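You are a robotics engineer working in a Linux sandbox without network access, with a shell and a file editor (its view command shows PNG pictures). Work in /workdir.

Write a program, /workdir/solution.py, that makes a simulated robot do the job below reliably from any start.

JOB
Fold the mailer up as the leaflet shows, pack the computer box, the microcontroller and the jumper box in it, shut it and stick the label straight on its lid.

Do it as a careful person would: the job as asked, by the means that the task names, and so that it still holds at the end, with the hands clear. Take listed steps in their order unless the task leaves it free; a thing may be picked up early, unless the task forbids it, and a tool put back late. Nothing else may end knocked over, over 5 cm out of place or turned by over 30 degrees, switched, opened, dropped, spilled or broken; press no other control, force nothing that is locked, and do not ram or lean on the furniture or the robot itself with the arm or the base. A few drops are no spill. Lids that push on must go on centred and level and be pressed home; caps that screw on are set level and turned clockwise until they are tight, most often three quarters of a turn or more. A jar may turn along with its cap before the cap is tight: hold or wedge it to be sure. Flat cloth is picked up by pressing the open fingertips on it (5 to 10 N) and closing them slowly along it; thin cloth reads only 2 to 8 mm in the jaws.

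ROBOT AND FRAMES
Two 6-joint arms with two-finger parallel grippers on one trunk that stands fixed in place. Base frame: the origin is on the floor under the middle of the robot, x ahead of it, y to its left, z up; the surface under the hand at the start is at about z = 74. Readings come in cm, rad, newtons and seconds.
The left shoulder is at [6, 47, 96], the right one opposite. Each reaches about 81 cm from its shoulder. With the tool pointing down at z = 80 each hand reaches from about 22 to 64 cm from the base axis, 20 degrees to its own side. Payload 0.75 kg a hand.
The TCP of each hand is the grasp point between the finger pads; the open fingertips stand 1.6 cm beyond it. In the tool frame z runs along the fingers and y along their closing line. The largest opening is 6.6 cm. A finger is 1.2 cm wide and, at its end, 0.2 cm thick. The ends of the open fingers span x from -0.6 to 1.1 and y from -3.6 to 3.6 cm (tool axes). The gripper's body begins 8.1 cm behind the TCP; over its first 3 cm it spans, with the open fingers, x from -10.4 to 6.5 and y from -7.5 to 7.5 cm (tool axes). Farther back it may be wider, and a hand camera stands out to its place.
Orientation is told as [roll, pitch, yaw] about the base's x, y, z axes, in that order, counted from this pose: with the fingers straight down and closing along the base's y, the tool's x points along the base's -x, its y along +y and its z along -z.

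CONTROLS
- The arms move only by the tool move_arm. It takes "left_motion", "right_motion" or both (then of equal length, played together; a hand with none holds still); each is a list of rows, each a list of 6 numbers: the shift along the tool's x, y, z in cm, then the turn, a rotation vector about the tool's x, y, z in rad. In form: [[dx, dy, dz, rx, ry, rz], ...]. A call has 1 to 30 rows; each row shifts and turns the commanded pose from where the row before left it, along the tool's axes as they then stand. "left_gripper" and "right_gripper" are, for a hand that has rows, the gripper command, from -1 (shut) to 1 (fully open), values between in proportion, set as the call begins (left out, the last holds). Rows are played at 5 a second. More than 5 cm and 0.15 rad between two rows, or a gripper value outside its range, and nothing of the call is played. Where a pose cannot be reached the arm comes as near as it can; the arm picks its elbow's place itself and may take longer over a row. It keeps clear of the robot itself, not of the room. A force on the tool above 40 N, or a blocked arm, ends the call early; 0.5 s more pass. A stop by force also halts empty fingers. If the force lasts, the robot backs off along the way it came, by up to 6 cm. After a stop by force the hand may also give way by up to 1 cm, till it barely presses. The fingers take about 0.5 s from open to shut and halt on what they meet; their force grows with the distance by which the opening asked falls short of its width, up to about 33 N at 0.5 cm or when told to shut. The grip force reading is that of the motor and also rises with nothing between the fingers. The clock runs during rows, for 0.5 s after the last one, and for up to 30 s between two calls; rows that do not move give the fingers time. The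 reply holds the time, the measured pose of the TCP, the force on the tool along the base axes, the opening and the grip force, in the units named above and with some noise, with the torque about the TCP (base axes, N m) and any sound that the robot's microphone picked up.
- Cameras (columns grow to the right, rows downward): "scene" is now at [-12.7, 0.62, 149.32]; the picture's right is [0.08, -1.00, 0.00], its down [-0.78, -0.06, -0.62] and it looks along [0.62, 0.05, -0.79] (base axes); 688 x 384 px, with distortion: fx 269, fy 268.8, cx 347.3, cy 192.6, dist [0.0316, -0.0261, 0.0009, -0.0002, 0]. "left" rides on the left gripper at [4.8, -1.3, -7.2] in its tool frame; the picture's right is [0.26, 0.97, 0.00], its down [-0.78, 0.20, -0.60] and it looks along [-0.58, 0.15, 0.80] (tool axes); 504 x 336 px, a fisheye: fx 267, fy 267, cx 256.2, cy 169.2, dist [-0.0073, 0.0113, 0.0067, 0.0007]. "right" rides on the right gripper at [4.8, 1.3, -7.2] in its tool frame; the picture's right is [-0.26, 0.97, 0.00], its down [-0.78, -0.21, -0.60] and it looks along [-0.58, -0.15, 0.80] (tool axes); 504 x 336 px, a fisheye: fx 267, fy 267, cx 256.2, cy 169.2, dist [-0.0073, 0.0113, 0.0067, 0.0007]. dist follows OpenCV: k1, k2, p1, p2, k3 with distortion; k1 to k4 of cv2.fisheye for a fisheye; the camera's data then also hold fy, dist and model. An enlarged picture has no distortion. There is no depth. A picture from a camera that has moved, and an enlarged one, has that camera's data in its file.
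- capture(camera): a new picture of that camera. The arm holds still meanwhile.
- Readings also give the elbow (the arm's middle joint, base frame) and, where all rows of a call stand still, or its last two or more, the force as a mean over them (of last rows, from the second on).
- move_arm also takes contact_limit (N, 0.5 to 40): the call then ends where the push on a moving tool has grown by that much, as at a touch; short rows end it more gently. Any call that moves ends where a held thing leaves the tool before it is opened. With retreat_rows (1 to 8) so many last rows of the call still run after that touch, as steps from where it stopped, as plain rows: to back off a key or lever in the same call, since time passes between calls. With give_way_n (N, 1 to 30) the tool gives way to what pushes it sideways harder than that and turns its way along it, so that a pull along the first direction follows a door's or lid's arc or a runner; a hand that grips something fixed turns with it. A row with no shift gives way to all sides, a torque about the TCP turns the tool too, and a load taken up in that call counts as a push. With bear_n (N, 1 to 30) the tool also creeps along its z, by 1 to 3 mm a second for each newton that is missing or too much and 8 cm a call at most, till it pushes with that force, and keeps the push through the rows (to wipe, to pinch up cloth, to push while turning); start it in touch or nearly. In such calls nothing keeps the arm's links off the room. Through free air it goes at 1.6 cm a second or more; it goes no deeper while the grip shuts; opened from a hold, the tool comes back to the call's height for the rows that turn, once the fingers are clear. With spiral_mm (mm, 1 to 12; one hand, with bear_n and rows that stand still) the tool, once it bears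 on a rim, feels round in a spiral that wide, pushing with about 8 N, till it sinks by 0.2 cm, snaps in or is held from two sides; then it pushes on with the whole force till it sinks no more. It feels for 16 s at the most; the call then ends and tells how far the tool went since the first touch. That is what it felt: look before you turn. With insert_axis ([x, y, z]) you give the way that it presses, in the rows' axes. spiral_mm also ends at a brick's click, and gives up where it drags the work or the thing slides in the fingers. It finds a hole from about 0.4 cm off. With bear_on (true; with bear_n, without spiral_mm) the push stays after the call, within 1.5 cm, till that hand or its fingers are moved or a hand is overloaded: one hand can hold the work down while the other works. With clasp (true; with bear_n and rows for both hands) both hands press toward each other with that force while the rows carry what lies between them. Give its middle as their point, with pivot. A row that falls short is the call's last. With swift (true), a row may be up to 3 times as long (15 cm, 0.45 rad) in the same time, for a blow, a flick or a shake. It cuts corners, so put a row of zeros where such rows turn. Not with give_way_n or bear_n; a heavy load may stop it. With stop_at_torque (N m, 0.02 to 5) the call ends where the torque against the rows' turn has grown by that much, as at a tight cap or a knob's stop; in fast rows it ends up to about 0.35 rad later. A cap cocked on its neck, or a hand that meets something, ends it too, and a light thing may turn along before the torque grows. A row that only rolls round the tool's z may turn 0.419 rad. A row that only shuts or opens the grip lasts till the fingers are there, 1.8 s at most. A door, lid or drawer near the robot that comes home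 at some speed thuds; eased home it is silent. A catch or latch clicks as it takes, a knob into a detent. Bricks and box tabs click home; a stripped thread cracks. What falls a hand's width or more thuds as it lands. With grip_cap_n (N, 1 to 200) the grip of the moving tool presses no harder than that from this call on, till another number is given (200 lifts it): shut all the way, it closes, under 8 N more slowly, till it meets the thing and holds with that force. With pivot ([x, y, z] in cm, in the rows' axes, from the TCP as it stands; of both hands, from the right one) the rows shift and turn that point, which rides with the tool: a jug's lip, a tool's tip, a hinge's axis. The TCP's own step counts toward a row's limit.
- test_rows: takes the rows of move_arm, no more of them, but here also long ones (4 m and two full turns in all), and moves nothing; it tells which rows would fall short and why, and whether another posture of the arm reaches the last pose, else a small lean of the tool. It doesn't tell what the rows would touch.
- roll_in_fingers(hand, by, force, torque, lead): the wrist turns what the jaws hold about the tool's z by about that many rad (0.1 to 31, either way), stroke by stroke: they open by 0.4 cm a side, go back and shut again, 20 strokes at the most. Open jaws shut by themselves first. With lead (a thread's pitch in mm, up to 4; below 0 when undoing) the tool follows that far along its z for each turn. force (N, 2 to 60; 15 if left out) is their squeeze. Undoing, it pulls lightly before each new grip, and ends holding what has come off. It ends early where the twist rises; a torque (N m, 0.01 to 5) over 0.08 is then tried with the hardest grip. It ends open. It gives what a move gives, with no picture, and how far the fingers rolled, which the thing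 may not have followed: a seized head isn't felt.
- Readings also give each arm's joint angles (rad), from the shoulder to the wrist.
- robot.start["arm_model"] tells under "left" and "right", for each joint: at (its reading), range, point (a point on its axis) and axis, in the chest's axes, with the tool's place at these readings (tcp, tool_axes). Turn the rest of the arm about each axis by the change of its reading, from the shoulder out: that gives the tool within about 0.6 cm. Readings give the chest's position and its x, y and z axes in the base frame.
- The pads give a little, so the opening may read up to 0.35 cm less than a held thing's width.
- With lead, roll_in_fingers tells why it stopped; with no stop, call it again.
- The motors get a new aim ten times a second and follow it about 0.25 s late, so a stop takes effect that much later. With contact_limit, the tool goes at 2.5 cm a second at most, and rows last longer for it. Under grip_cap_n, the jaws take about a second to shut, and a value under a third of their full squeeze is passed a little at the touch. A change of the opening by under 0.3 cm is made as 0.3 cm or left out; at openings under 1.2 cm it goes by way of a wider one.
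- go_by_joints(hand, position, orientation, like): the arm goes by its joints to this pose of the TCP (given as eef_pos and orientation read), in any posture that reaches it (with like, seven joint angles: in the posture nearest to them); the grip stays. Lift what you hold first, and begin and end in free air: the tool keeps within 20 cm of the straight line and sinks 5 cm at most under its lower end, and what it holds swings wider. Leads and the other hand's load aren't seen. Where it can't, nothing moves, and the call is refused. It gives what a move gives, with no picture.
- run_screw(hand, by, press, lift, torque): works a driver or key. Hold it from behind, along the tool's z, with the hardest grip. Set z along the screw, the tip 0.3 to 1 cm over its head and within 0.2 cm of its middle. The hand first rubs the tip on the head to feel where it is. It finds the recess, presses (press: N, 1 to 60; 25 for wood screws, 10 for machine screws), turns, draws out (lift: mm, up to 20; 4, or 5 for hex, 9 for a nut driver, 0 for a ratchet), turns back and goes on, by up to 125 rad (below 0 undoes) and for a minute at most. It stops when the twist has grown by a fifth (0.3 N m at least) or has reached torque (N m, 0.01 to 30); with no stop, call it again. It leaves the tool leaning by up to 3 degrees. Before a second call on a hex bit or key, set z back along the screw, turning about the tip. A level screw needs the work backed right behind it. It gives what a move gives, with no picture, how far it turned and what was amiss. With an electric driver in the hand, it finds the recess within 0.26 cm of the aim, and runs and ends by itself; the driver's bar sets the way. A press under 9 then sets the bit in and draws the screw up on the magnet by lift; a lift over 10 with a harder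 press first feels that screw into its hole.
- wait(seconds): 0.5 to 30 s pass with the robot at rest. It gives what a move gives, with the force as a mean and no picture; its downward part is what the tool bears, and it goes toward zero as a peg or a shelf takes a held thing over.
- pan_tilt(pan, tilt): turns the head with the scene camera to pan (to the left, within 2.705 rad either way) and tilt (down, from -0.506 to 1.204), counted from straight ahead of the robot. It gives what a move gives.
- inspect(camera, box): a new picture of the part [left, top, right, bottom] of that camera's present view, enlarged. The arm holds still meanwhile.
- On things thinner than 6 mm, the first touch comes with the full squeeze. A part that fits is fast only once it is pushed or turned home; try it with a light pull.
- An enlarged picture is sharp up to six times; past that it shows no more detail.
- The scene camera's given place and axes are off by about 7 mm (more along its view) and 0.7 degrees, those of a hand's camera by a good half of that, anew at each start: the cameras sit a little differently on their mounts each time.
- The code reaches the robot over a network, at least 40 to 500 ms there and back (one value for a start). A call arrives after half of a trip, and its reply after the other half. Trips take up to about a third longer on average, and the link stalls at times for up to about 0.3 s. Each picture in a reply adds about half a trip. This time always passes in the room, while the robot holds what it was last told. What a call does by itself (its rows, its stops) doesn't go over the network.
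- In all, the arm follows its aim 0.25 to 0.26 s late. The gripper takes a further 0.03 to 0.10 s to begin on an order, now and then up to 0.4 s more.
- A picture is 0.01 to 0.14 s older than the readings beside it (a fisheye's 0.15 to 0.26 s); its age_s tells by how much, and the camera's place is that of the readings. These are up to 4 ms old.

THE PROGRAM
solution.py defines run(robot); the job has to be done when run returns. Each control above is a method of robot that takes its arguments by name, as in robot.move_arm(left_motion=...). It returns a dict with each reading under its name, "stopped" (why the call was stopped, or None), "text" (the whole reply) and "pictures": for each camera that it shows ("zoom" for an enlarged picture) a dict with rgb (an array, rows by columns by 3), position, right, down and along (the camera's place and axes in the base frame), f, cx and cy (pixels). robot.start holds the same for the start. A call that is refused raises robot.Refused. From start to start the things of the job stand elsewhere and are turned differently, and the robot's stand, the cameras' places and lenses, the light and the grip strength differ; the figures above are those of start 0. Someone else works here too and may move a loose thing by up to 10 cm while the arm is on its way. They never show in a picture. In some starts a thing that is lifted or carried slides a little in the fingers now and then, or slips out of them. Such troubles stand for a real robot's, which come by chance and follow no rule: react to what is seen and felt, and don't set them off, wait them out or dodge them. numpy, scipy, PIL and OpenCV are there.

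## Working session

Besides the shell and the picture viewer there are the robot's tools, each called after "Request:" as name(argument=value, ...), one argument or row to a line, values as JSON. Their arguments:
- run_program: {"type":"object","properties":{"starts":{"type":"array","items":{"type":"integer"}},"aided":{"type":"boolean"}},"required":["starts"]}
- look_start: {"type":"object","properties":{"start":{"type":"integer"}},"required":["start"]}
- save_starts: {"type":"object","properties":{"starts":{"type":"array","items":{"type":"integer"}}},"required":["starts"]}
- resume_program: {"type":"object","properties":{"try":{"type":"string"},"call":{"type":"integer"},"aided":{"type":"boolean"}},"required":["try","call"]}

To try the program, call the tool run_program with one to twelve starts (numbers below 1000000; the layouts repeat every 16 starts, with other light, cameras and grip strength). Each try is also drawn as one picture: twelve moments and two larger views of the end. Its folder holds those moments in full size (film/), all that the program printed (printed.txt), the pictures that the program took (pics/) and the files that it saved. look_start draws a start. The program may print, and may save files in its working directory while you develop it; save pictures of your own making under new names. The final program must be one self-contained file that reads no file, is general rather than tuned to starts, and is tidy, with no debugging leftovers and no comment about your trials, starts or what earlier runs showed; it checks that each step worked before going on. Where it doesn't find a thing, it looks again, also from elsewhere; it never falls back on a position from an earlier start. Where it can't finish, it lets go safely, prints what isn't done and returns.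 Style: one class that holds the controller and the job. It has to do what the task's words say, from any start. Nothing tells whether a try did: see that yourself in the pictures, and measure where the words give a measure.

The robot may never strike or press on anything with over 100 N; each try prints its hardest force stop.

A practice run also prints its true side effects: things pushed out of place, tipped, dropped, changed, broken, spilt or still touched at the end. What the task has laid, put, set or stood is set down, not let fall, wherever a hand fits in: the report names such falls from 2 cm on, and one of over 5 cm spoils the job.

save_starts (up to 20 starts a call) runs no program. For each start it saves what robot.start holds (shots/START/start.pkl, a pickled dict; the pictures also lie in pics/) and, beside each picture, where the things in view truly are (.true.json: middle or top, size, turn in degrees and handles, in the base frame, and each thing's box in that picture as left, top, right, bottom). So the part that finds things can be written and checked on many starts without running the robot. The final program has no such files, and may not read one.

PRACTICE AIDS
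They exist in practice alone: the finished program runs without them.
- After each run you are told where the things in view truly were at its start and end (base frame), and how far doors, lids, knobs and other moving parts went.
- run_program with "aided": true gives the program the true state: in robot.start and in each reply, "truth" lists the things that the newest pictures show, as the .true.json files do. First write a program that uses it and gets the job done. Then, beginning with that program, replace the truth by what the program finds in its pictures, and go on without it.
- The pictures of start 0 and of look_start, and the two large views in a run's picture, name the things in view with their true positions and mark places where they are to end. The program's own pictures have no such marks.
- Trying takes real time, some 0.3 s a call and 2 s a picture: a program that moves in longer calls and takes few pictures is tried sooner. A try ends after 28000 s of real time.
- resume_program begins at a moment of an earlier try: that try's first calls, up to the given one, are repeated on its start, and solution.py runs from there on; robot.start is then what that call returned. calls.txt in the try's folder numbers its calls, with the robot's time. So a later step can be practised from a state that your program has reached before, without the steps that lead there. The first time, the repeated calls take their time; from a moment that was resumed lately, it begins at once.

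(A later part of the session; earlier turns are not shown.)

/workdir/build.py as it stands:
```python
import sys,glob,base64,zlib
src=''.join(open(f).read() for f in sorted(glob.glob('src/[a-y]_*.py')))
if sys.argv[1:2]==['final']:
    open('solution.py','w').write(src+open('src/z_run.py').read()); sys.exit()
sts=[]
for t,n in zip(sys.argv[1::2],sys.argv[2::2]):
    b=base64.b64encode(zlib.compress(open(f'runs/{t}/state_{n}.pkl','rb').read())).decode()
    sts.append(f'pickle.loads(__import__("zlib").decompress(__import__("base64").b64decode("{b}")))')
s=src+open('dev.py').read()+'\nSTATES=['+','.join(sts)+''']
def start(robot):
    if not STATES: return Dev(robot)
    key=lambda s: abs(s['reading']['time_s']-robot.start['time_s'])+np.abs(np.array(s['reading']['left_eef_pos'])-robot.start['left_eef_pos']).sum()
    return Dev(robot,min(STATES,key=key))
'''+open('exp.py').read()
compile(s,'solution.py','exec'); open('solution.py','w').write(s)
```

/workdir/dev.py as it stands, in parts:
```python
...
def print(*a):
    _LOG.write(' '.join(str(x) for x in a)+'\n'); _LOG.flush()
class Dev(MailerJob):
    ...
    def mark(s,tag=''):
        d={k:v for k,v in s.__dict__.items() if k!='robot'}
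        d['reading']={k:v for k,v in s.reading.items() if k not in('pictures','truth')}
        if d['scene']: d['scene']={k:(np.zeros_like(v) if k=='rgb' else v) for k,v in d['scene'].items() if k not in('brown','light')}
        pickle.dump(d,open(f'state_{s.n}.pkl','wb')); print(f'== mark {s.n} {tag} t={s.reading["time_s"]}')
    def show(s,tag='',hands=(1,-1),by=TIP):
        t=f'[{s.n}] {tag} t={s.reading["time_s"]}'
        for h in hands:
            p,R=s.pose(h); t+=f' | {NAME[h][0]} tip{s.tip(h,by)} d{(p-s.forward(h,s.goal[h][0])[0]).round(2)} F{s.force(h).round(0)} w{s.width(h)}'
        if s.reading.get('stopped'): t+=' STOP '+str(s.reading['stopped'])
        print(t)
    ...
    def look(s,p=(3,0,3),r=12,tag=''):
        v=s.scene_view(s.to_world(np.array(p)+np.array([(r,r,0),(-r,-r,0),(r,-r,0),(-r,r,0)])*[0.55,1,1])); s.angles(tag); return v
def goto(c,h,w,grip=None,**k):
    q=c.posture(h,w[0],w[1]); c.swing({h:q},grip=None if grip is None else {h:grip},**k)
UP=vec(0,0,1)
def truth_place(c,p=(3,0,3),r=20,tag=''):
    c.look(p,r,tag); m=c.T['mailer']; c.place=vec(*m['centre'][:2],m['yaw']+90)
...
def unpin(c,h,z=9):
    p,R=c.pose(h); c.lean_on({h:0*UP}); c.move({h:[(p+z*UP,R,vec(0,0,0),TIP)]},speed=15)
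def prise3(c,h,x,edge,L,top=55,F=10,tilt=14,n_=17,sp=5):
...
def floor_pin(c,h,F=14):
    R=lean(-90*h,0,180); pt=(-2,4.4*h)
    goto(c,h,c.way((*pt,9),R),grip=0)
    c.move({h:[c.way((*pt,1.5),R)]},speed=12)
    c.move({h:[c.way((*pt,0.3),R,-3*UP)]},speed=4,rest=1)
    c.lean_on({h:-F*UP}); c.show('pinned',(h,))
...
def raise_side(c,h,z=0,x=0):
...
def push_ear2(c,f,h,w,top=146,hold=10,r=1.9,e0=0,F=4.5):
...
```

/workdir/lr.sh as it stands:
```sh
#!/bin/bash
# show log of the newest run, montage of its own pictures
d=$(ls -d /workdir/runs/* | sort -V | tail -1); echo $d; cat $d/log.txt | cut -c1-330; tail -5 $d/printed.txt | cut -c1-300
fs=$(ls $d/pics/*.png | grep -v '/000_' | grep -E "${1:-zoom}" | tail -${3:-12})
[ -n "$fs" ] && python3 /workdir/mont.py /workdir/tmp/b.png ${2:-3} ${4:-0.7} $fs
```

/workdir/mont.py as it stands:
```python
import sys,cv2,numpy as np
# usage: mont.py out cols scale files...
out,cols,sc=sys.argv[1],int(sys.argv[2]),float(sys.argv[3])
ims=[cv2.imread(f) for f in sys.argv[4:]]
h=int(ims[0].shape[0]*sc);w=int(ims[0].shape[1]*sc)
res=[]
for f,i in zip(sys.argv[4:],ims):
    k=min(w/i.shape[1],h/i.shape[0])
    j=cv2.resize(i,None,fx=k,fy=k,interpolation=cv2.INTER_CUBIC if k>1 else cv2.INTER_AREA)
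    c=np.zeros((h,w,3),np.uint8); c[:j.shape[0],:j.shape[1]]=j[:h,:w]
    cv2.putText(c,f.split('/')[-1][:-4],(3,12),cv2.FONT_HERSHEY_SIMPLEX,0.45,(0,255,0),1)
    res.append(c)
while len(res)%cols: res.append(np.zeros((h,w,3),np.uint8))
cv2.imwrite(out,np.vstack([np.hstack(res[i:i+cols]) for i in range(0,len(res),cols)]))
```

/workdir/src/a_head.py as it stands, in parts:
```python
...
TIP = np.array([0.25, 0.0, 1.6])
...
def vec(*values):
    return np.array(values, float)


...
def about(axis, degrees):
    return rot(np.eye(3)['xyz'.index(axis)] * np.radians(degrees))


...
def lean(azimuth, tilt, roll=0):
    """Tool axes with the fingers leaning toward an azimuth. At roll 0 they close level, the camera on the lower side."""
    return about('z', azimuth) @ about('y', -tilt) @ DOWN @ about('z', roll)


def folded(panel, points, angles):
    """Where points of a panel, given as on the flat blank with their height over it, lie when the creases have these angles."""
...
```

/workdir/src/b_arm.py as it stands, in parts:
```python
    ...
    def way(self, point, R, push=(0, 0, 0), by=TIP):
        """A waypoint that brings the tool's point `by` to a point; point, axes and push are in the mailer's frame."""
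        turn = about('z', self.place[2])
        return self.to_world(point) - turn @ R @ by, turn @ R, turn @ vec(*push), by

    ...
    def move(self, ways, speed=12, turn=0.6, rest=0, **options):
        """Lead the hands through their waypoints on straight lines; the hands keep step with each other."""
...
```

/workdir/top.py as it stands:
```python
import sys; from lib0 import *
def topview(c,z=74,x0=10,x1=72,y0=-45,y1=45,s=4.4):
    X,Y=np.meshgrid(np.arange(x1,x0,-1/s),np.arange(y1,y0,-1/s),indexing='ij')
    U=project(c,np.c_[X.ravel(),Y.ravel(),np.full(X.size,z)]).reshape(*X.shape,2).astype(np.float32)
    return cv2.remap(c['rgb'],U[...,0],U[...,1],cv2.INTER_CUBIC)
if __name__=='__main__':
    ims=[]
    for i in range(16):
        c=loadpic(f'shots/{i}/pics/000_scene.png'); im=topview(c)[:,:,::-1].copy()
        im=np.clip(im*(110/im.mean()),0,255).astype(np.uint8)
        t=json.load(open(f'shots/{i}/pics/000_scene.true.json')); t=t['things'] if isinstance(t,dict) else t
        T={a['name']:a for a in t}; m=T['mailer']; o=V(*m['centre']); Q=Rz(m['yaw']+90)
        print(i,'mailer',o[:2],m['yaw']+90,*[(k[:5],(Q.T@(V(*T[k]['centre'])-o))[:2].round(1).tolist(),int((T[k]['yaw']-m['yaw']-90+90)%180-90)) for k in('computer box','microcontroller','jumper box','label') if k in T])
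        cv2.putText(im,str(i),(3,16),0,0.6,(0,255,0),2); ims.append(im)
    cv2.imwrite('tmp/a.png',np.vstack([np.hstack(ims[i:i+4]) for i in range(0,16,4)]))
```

View /workdir/tmp/a.png

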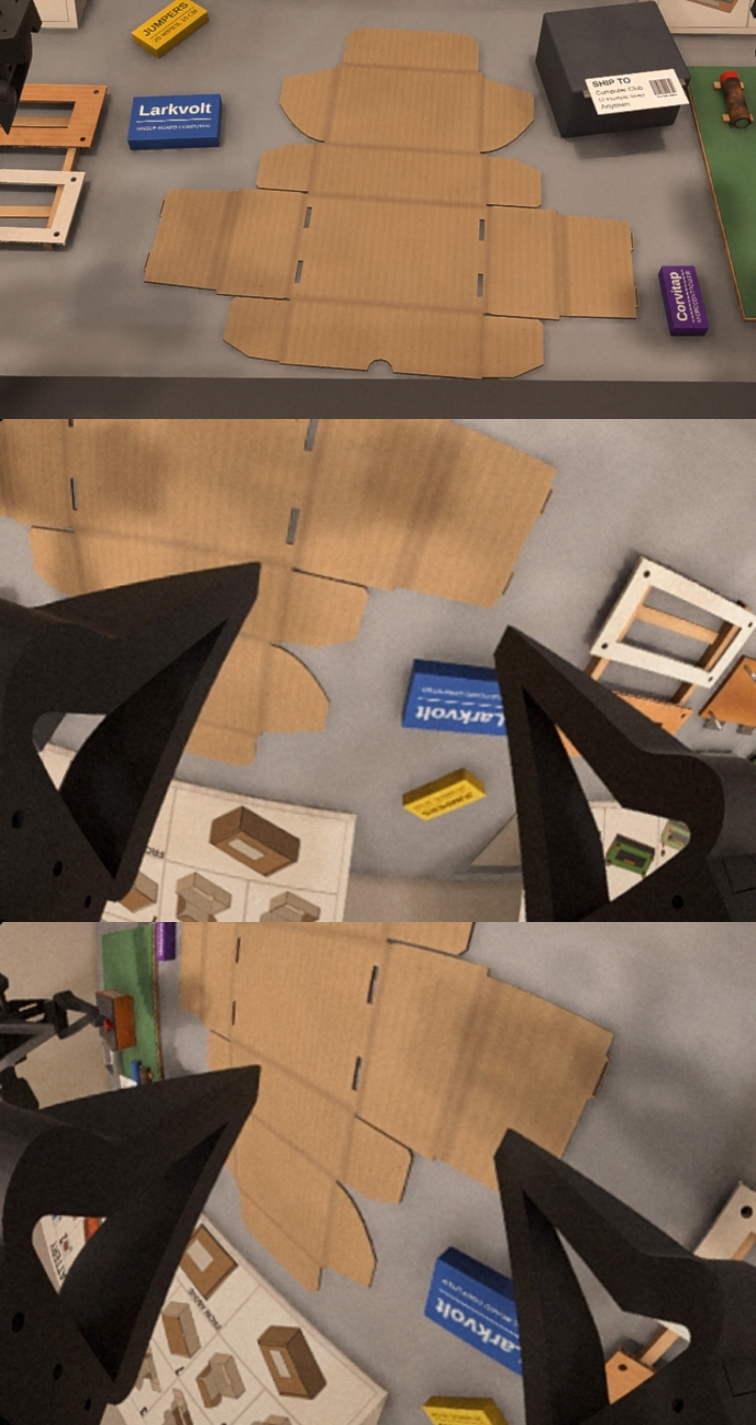

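```bash
cd /workdir
cat >> dev.py <<'E'
def roll4(c,h,x=-1,s0=1.2):
    L=lambda t: (c.show(t,(h,),by[0]),c.look((4,3*h,7),19)); by=[TIP]
    S=lambda o,a,b: {('outer',h):o,('top',h):a,('inner',h):b}
    def A(o,a,b,s,F=0,tilt=55,tw=0,wd=5.4,off=0.1,Fy=0):
        P=lambda k: folded(('inner',h),(x,h*(15.83+s),-k),S(o,a,b)); by[0]=vec(0.35,-h*wd/2,1.5)
        n=P(0)-P(1)
        if n[1]*h>0: n[1]=0
        return c.way(P(off),lean(-90*h,tilt,-90*h)@about('y',tw),F*n-vec(0,h*Fy,0),by[0])
    c.move({h:[A(40,4,30,8,0,40,off=4),A(40,4,28,s0,0,off=1.5)]},speed=12,grip={h:5.4})
    c.move({h:[A(48,4,30,s0,1),A(62,5,32,s0,1.5),A(76,6,33,s0,2),A(90,8,35,s0,3)]},speed=5,rest=1); L('up')
    c.move({h:[A(90,a,b,s0,F,55 if a<50 else 45,Fy=0 if a<40 else 1) for a,b,F in ((15,42,7),(28,48,11),(45,52,13),(62,54,13))]},speed=1.5,rest=2); L('broken')
    c.move({h:[A(90,55,45,1.2,0,45,off=0.4,Fy=1.5),A(90,55,48,3,0,35,-12,4.4,off=0.3,Fy=2)]},speed=4,grip={h:4.4})
    for a,b,s,tilt,tw,wd in ((62,55,3,29,-15,4.2),(72,60,3.6,21,-21,3.9),(82,68,4.3,13,-25,3.4),(88,76,4.7,5,-25,2.5)):
        c.move({h:[A(90,a,b,s,3,tilt,tw,wd,0,2)]},speed=4,grip={h:wd}); L(str(a+b))
    R=lean(-90*h,0,-90*h)@about('y',-25); by[0]=vec(0.35,0,1.5)
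    W=lambda y,z,Fy=0,Fz=0: c.way((x,y*h,z),R,(0,-h*Fy,-Fz),by[0])
    c.move({h:[W(8.5,1.8)]},rest=4,grip={h:0}); L('shut'); c.mark('shut')
    c.move({h:[W(8.5,1.7,0,12),W(8.5,1.6,0,22)]},rest=3,speed=1); L('pressed')
    c.move({h:[W(8.5,1.7)]}); c.move({h:[W(8.5,1.7),W(8.5,1.7)]},grip={h:2.5},rest=1); c.move({h:[W(8.5,8.5)]}); L('out')
def press_top(c,h,F=14,x=-1):
    R=lean(-90*h,0,-90*h)@about('y',-15); W=lambda z,f=0: c.way((x,8.2*h,z),R,-f*UP,vec(0.35,0,1.6))
    c.move({h:[W(8.5)]},grip={h:0},rest=2); c.move({h:[W(7.2),W(6.7,3),W(6.6,F)]},speed=3,rest=2); c.show('top',(h,)); c.look((4,3*h,7),19)
    c.move({h:[W(6.7),W(9)]}); c.look((4,3*h,7),19)
E
cat > exp.py <<'E'
def run(robot):
    c=start(robot); h=1
    R=lean(-90*h,0,-90*h)@about('y',-25); W=lambda y,z: c.way((-1,y*h,z),R,by=vec(0.35,0,1.5))
    c.move({h:[W(8.5,1.7)]},grip={h:2.5},rest=3); c.move({h:[W(8.5,8.5)]})
    press_top(c,1)
    unpin(c,-1,9); c.move({-1:[c.way((-3,-18,13),lean(90,20,180))]})
    c.move({1:[c.way((-2,8,12),lean(-90,0,-90))]}); truth_place(c)
    floor_pin(c,1); c.mark('pinned'); h=-1
    goto(c,h,c.way((-4,-19,8),lean(90,50,90)))
    push_ear2(c,-1,h,87,e0=-10); c.move({h:[c.way((-2,-19,6),lean(90,50,90)),c.way((7,-19,6),lean(90,50,90))]})
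    push_ear2(c,1,h,87,e0=-10); c.mark('ears')
    c.move({h:[c.way((2,-21,6),lean(90,40,90))]})
    prise3(c,h,0,21.95,6.5,top=80,F=10,tilt=8,n_=22); raise_side(c,h)
    roll4(c,h); c.mark('done')
E
python3 build.py 057_start3 211
```

```text
(no output)
```

Request:
resume_program(
  try="057_start3",
  call=211,
  aided=true,
)

```text
start 3: the program ran to its end; ended at 448 s after 69 calls; force stops 1, the hardest at 40 N; side effects: parcel lid is still touched; parcel right dust is still touched; picture: runs/058_start3/film.png
truly, at the start (base frame, cm): mailer middle [34.5, -0.3, 74.1], turned -94.0 degrees; computer box middle [49.2, 21.6, 74.8], turned -86.0 degrees; mailer inside top [34.9, -0.3, 74.3], turned -94.0 degrees; microcontroller middle [29.3, -25.9, 74.8], turned 1.0 degrees; jumper box middle [62.8, 24.2, 74.8], turned -38.0 degrees; label middle [47.9, -23.3, 81.6], turned -80.0 degrees; mailer left wall top middle [35.7, 15.2, 74.1], turned to 0.0 degrees (shut 90.0, open 0.0); mailer left outer wall middle [35.4, 11.7, 74.1], turned to -0.0 degrees (shut 90.0, open 0.0); mailer left inner wall middle [35.9, 18.6, 74.1], turned to 0.0 degrees (shut 90.0, open 0.0); mailer left back ear middle [44.0, 10.0, 74.1], turned to 0.0 degrees (shut 90.0, open 0.0); mailer left front ear middle [26.7, 11.4, 74.1], turned to -0.0 degrees (shut 90.0, open 0.0); mailer right inner wall middle [33.1, -19.1, 74.1], turned to 0.0 degrees (shut 90.0, open 0.0); mailer right wall top middle [33.4, -15.7, 74.1], turned to 0.0 degrees (shut 90.0, open 0.0); mailer right outer wall middle [33.6, -12.2, 74.1], turned to -0.0 degrees (shut 90.0, open 0.0); mailer left lid wing middle [52.7, 8.4, 74.1], turned to 0.0 degrees (shut 90.0, open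 0.0); mailer back wall middle [43.3, -0.9, 74.1], turned to -0.0 degrees (shut 90.0, open 0.0)
truly, at the end (base frame, cm): mailer middle [38.4, 1.0, 74.2], turned 145.0 degrees; microcontroller middle [29.3, -25.6, 74.8], turned -2.0 degrees; jumper box middle [62.8, 24.2, 74.8], turned -38.0 degrees; label middle [47.9, -23.3, 81.5], turned -80.0 degrees; mailer right outer wall middle [28.6, 7.9, 74.1], turned to -0.0 degrees (shut 90.0, open 0.0); mailer lid middle [35.4, -3.4, 85.9], turned to 1.2 degrees (shut 90.0, open 0.0); mailer right back ear middle [26.1, 2.4, 77.2], turned to -7.2 degrees (shut 90.0, open 0.0); mailer right front ear middle [33.0, 12.3, 77.2], turned to -9.4 degrees (shut 90.0, open 0.0); mailer right wall top middle [25.7, 9.9, 74.2], turned to 0.2 degrees (shut 90.0, open 0.0); mailer back wall middle [35.2, -3.6, 77.3], turned to 91.2 degrees (shut 90.0, open 0.0); mailer right lid wing middle [27.1, 2.3, 86.0], turned to -1.8 degrees (shut 90.0, open 0.0); mailer right inner wall middle [22.9, 11.8, 74.2], turned to 0.1 degrees (shut 90.0, open 0.0); mailer front wall middle [41.7, 5.7, 77.3], turned to 88.2 degrees (shut 90.0, open 0.0); mailer tuck flap middle [35.6, -3.1, 94.2], turned to -0.2 degrees (shut 90.0, open 0.0); mailer left lid wing middle [43.8, -8.7, 86.0], turned to 11.9 degrees (shut 90.0, open 0.0); mailer left wall top middle [45.4, -3.9, 80.5], turned to 80.9 degrees (shut 90.0, open 0.0)
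truly, parts that move: mailer left wall top turns from 90 (shut) to 0 (open) degrees: 0 at the start, 0 to 81.3 on the way, 80.9 at the end; mailer left outer wall turns from 90 (shut) to 0 (open) degrees: -0 at the start, -0 to 90 on the way, 89.6 at the end; mailer left inner wall turns from 90 (shut) to 0 (open) degrees: 0 at the start, 0 to 110.1 on the way, 98.4 at the end; mailer left back ear turns from 90 (shut) to 0 (open) degrees: 0 at the start, 0 to 89.5 on the way, 89.5 at the end; mailer left front ear turns from 90 (shut) to 0 (open) degrees: -0 at the start, -0 to 89.6 on the way, 89.5 at the end; mailer right inner wall turns from 90 (shut) to 0 (open) degrees: 0 at the start, 0 to 0.1 on the way, 0.1 at the end; mailer right wall top turns from 90 (shut) to 0 (open) degrees: 0 at the start, 0 to 0.2 on the way, 0.2 at the end; mailer right outer wall turns from 90 (shut) to 0 (open) degrees: -0 at the start, -0 to 0.6 on the way, -0 at the end
```

```bash
cd /workdir && ./lr.sh zoom 4 20 0.5
```

```text
/workdir/runs/058_start3
[215] top t=350.2 | l tip[-0.41  8.54  6.75] d[0.51 0.29 0.13] F[ 0.  0. 13.] w0.0
   [216]  mailer [33.1, 0.9, 74.1] -4.0 0 {'Linner': 98.4, 'front': 88.0}
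   [218]  mailer [33.1, 0.9, 74.1] -4.0 0 {}
   [223]  mailer [33.1, 0.9, 74.1] -4.0 0 {'lid': -1.5}
[227] pinned t=364.1 | l tip[-1.99  4.1   0.6 ] d[-0.11  0.02 -0.15] F[ 2. -4. -1.] w0.0
== mark 227 pinned t=364.1
   NOTE 229 ["right hand out of reach, approached as far as the arm can: row 4 (row 4: the arm would meet the robot's body; short by 2.1 cm and 0.0 rad)"]
   NOTE 230 ["right hand out of reach, approached as far as the arm can: row 1 (row 1: the arm would meet the robot's body; short by 0.9 cm and 0.017 rad)"]
[230] ear t=369.6 | r tip[ -9.05 -15.14   3.93] d[0. 0. 0.] F[1. 0. 3.] w0.0
   [231]  mailer [33.1, 0.9, 74.1] -4.0 0 {}
   [233]  mailer [33.1, 0.9, 74.1] -4.0 0 {}
   NOTE 234 ["right hand out of reach, approached as far as the arm can: row 1 (row 1: the arm would meet the robot's body; short by 1.7 cm and 0.0 rad)"]
   [235]  mailer [33.1, 0.9, 74.1] -4.0 0 {}
[238] ear t=387.9 | r tip[ 3.47 -5.47  1.98] d[ 0.06  0.16 -0.19] F[-3. -2.  3.] w0.0
   [239]  mailer [31.4, 3.3, 74.1] -29.0 0 {'back': 88.2, 'Rback ear': -7.0}
   [241]  mailer [31.4, 3.3, 74.1] -29.0 0 {}
   [243]  mailer [31.2, 3.3, 74.2] -32.0 0 {}
== mark 243 ears t=400.7
   edge [ -0.14 -22.66   0.17] [ -6.2 -18.2  18.8] top [ -0.54 -16.66   5.56] [-2.5 -4.2  1.9]
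[251] under t=417.6 | r tip[ -0.51 -17.33   0.43] d[-0.52  0.15 -0.33] F[-2. -2.  2.] w6.6
   [252]  mailer [31.6, 4.8, 74.1] -41.0 0 {'Rlid wing': 1.0, 'lid': -0.3}
[253] 45 t=420.2 | r tip[ -0.49 -13.65   6.37] d[-0.51  0.59 -0.14] F[ 0. -1. -2.] w6.6
   [254]  mailer [31.6, 4.8, 74.1] -41.0 0 {}
   NOTE 255 ['right hand out of reach, approached as far as the arm can: row 8 (row 8: the arm would meet the other arm; short by 0.7 cm and 0.035 rad)']
[255] 88 t=422.5 | r tip[-0.19 -8.82  8.19] d[0. 0. 0.] F[-2. -8.  3.] w6.56
   [256]  mailer [35.1, 5.2, 74.2] -72.0 0 {'back': 91.1, 'Rfront ear': -9.4, 'lid': 9.3}
   [258]  mailer [34.9, 5.3, 74.1] -74.0 0 {'lid': 1.3}
== mark 258 raised t=425.2
[260] up t=430.3 | r tip[-1.8  -7.66  7.83] d[-0.74  0.49 -0.36] F[-1. -2.  2.] w5.4
   [261]  mailer [34.9, 5.3, 74.1] -74.0 0 {}
[262] broken t=433.1 | r tip[-2.05 -7.36  4.67] d[-1.05 -0.28 -1.7 ] F[-0. -0. -4.] w5.4
   [263]  mailer [34.9, 5.3, 74.1] -74.0 0 {}
   NOTE 265 ["right hand out of reach, approached as far as the arm can: row 2 (row 2: the arm can't take that pose from this posture; short by 0.5 cm and 0.035 rad)"]
[265] 117 t=436.2 | r tip[-1.56 -4.71  5.83] d[0. 0. 0.] F[-1. -3.  3.] w4.08
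   [266]  mailer [34.9, 5.3, 74.1] -74.0 0 {}
   NOTE 267 ["right hand out of reach, approached as far as the arm can: row 1 (row 1: the arm can't take that pose from this posture; short by 0.5 cm and 0.122 rad)"]
[267] 132 t=437.5 | r tip[-1.55 -5.    5.55] d[0. 0. 0.] F[-1. -2.  2.] w3.8
   [268]  mailer [34.9, 5.3, 74.1] -74.0 0 {}
   NOTE 269 ["right hand out of reach, approached as far as the arm can: row 1 (row 1: the arm can't take that pose from this posture; short by 0.6 cm and 0.052 rad)"]
[269] 150 t=438.4 | r tip[-1.54 -5.21  5.42] d[0. 0. 0.] F[-1. -3.  2.] w3.4
   [270]  mailer [34.9, 5.3, 74.1] -74.0 0 {}
[271] 164 t=440.3 | r tip[-1.55 -5.6   2.19] d[-0.43  1.08  0.16] F[-1. -5.  3.] w2.48
   [272]  mailer [38.0, 1.7, 74.1] 242.0 0 {'lid': 2.7}
[273] shut t=441.9 | r tip[-1.31 -7.59  1.87] d[-0.24  0.9   0.07] F[-2. -5.  2.] w0.0
   [274]  mailer [38.3, 1.3, 74.1] 237.0 0 {}
== mark 274 shut t=441.9
[275] pressed t=444.2 | r tip[-1.53 -8.24  0.32] d[-0.49  0.31 -1.27] F[-1. -4. 18.] w0.0
   [276]  mailer [38.3, 1.3, 74.1] 237.0 0 {'lid': 1.0}
[279] out t=448.4 | r tip[-1.22 -7.26  8.71] d[-0.14  1.21  0.21] F[ 0.  0. -3.] w2.48
   [280]  mailer [38.4, 1.0, 74.2] 235.0 0 {'Rlid wing': -1.8}
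== mark 280 done t=448.4
```

```bash
cd /workdir && python3 top.py && python3 - <<'E'
import json
t=json.load(open('/workdir/shots/3/pics/000_scene.true.json')); t=t['things'] if isinstance(t,dict) else t
for a in t: print({k:v for k,v in a.items() if k!='box'}) if not a['name'].startswith('mailer ') or 'inside' in a['name'] else None
E
cat load.py
```

```text
0 mailer [29.5 -3.5] -7.0 ('compu', [12.5, 21.2], -61) ('micro', [1.7, -27.1], -10) ('jumpe', [26.8, 23.7], 69) ('label', [14.3, -21.1], -82)
1 mailer [34.2 -3.4] -18.0 ('compu', [11.2, 18.2], -64) ('micro', [15.3, -27.0], -9) ('jumpe', [19.9, 24.5], 26) ('label', [23.0, -23.5], -71)
2 mailer [32.1  2.5] 8.0 ('compu', [15.8, 22.4], 89) ('micro', [-12.0, -21.9], 25) ('jumpe', [27.1, 25.6], -30) ('label', [7.2, -21.3], -90)
3 mailer [34.5 -0.3] -4.0 ('compu', [13.1, 22.9], -82) ('micro', [-3.4, -25.9], 5) ('jumpe', [26.5, 26.4], -34) ('label', [15.0, -22.0], -76)
4 mailer [28.7  8.8] -12.0 ('compu', [12.5, 19.8], -84) ('micro', [11.4, -18.5], -14) ('jumpe', [23.7, 24.9], 37) ('label', [19.2, -22.9], -71)
5 mailer [27.   8.5] -9.0 ('compu', [16.0, 19.7], 79) ('micro', [9.0, -25.3], -49) ('jumpe', [26.8, 18.3], -32) ('label', [18.7, -24.3], -80)
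6 mailer [35.8  6.2] -12.0 ('compu', [9.1, 18.8], -80) ('micro', [6.4, -25.1], -41) ('jumpe', [18.6, 23.0], -84) ('label', [17.9, -25.2], -72)
7 mailer [30.6  3.9] 12.0 ('compu', [16.8, 19.5], -88) ('micro', [-3.2, -25.7], -11) ('jumpe', [28.3, 16.1], 30) ('label', [4.7, -22.1], 73)
8 mailer [32.7 -8.4] 8.0 ('compu', [18.1, 19.8], -85) ('micro', [-10.3, -19.7], 83) ('jumpe', [32.8, 26.5], 78) ('label', [5.7, -19.9], 87)
9 mailer [32.7  7.8] -9.0 ('compu', [16.7, 20.6], -22) ('micro', [12.2, -17.8], 1) ('jumpe', [28.8, 28.0], 1) ('label', [18.6, -23.3], -76)
10 mailer [27.   6.2] -20.0 ('compu', [21.9, 35.4], -59) ('micro', [10.0, -23.7], -2) ('jumpe', [28.8, 12.9], -30) ('label', [23.8, -16.5], -65)
11 mailer [28.1 12.4] -15.0 ('compu', [12.8, 17.7], -68) ('micro', [13.2, -23.6], -5) ('jumpe', [23.4, 22.7], -89) ('label', [22.6, -25.7], -69)
12 mailer [ 30.  -12.3] 2.0 ('compu', [14.8, 22.4], 78) ('micro', [1.7, -24.0], -6) ('jumpe', [28.1, 19.6], 3) ('label', [12.8, -21.5], -89)
13 mailer [34.6 10.3] -22.0 ('compu', [10.2, 20.7], -70) ('micro', [12.6, -20.6], 39) ('jumpe', [16.1, 29.5], -45) ('label', [23.2, -20.0], -68)
14 mailer [29.9 13.1] 4.0 ('compu', [14.6, 18.2], -88) ('micro', [-6.5, -27.4], -28) ('jumpe', [30.8, 21.0], -50) ('label', [9.6, -25.0], 86)
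15 mailer [33.6 -1.4] 11.0 ('compu', [18.0, 19.2], -90) ('micro', [1.5, -25.8], -27) ('jumpe', [29.8, 19.5], 24) ('label', [8.4, -23.0], 88)
{'name': 'mailer', 'centre': [34.5, -0.3, 74.1], 'size': [17.6, 11.3, 0.3], 'yaw': -94.0, 'tilt': 0, 'foot_top_z': [74.0, 74.3]}
{'name': 'computer box', 'centre': [49.2, 21.6, 74.8], 'size': [8.8, 5.7, 1.7], 'yaw': -86.0, 'tilt': 0, 'foot_top_z': [74.0, 75.7]}
{'name': 'mailer inside', 'top': [34.9, -0.3, 74.3], 'size': [13.2, 8.6], 'yaw': -94.0}
{'name': 'microcontroller', 'centre': [29.3, -25.9, 74.8], 'size': [6.2, 3.0, 1.6], 'yaw': 1.0, 'tilt': 0, 'foot_top_z': [74.0, 75.6]}
{'name': 'jumper box', 'centre': [62.8, 24.2, 74.8], 'size': [7.6, 4.0, 1.6], 'yaw': -38.0, 'tilt': 0, 'foot_top_z': [74.0, 75.6]}
{'name': 'label', 'centre': [47.9, -23.3, 81.6], 'size': [8.8, 4.4, 0.0], 'yaw': -80.0, 'tilt': 0, 'foot_top_z': [81.5, 81.6]}
import glob,re,ast,pickle,time,sys,types,json
exec(''.join(open(f).read() for f in sorted(glob.glob('/workdir/src/[a-y]_*.py'))))
np.set_printoptions(precision=2,suppress=True,linewidth=200)
def loadpic(f):
    c=json.load(open(f.replace('.png','.json'))); c['rgb']=cv2.imread(f)[:,:,::-1].copy(); return c
def job(run,n):
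    J=MailerJob.__new__(MailerJob); J.__dict__.update(pickle.load(open(f'/workdir/runs/{run}/state_{n}.pkl','rb'))); return J
```

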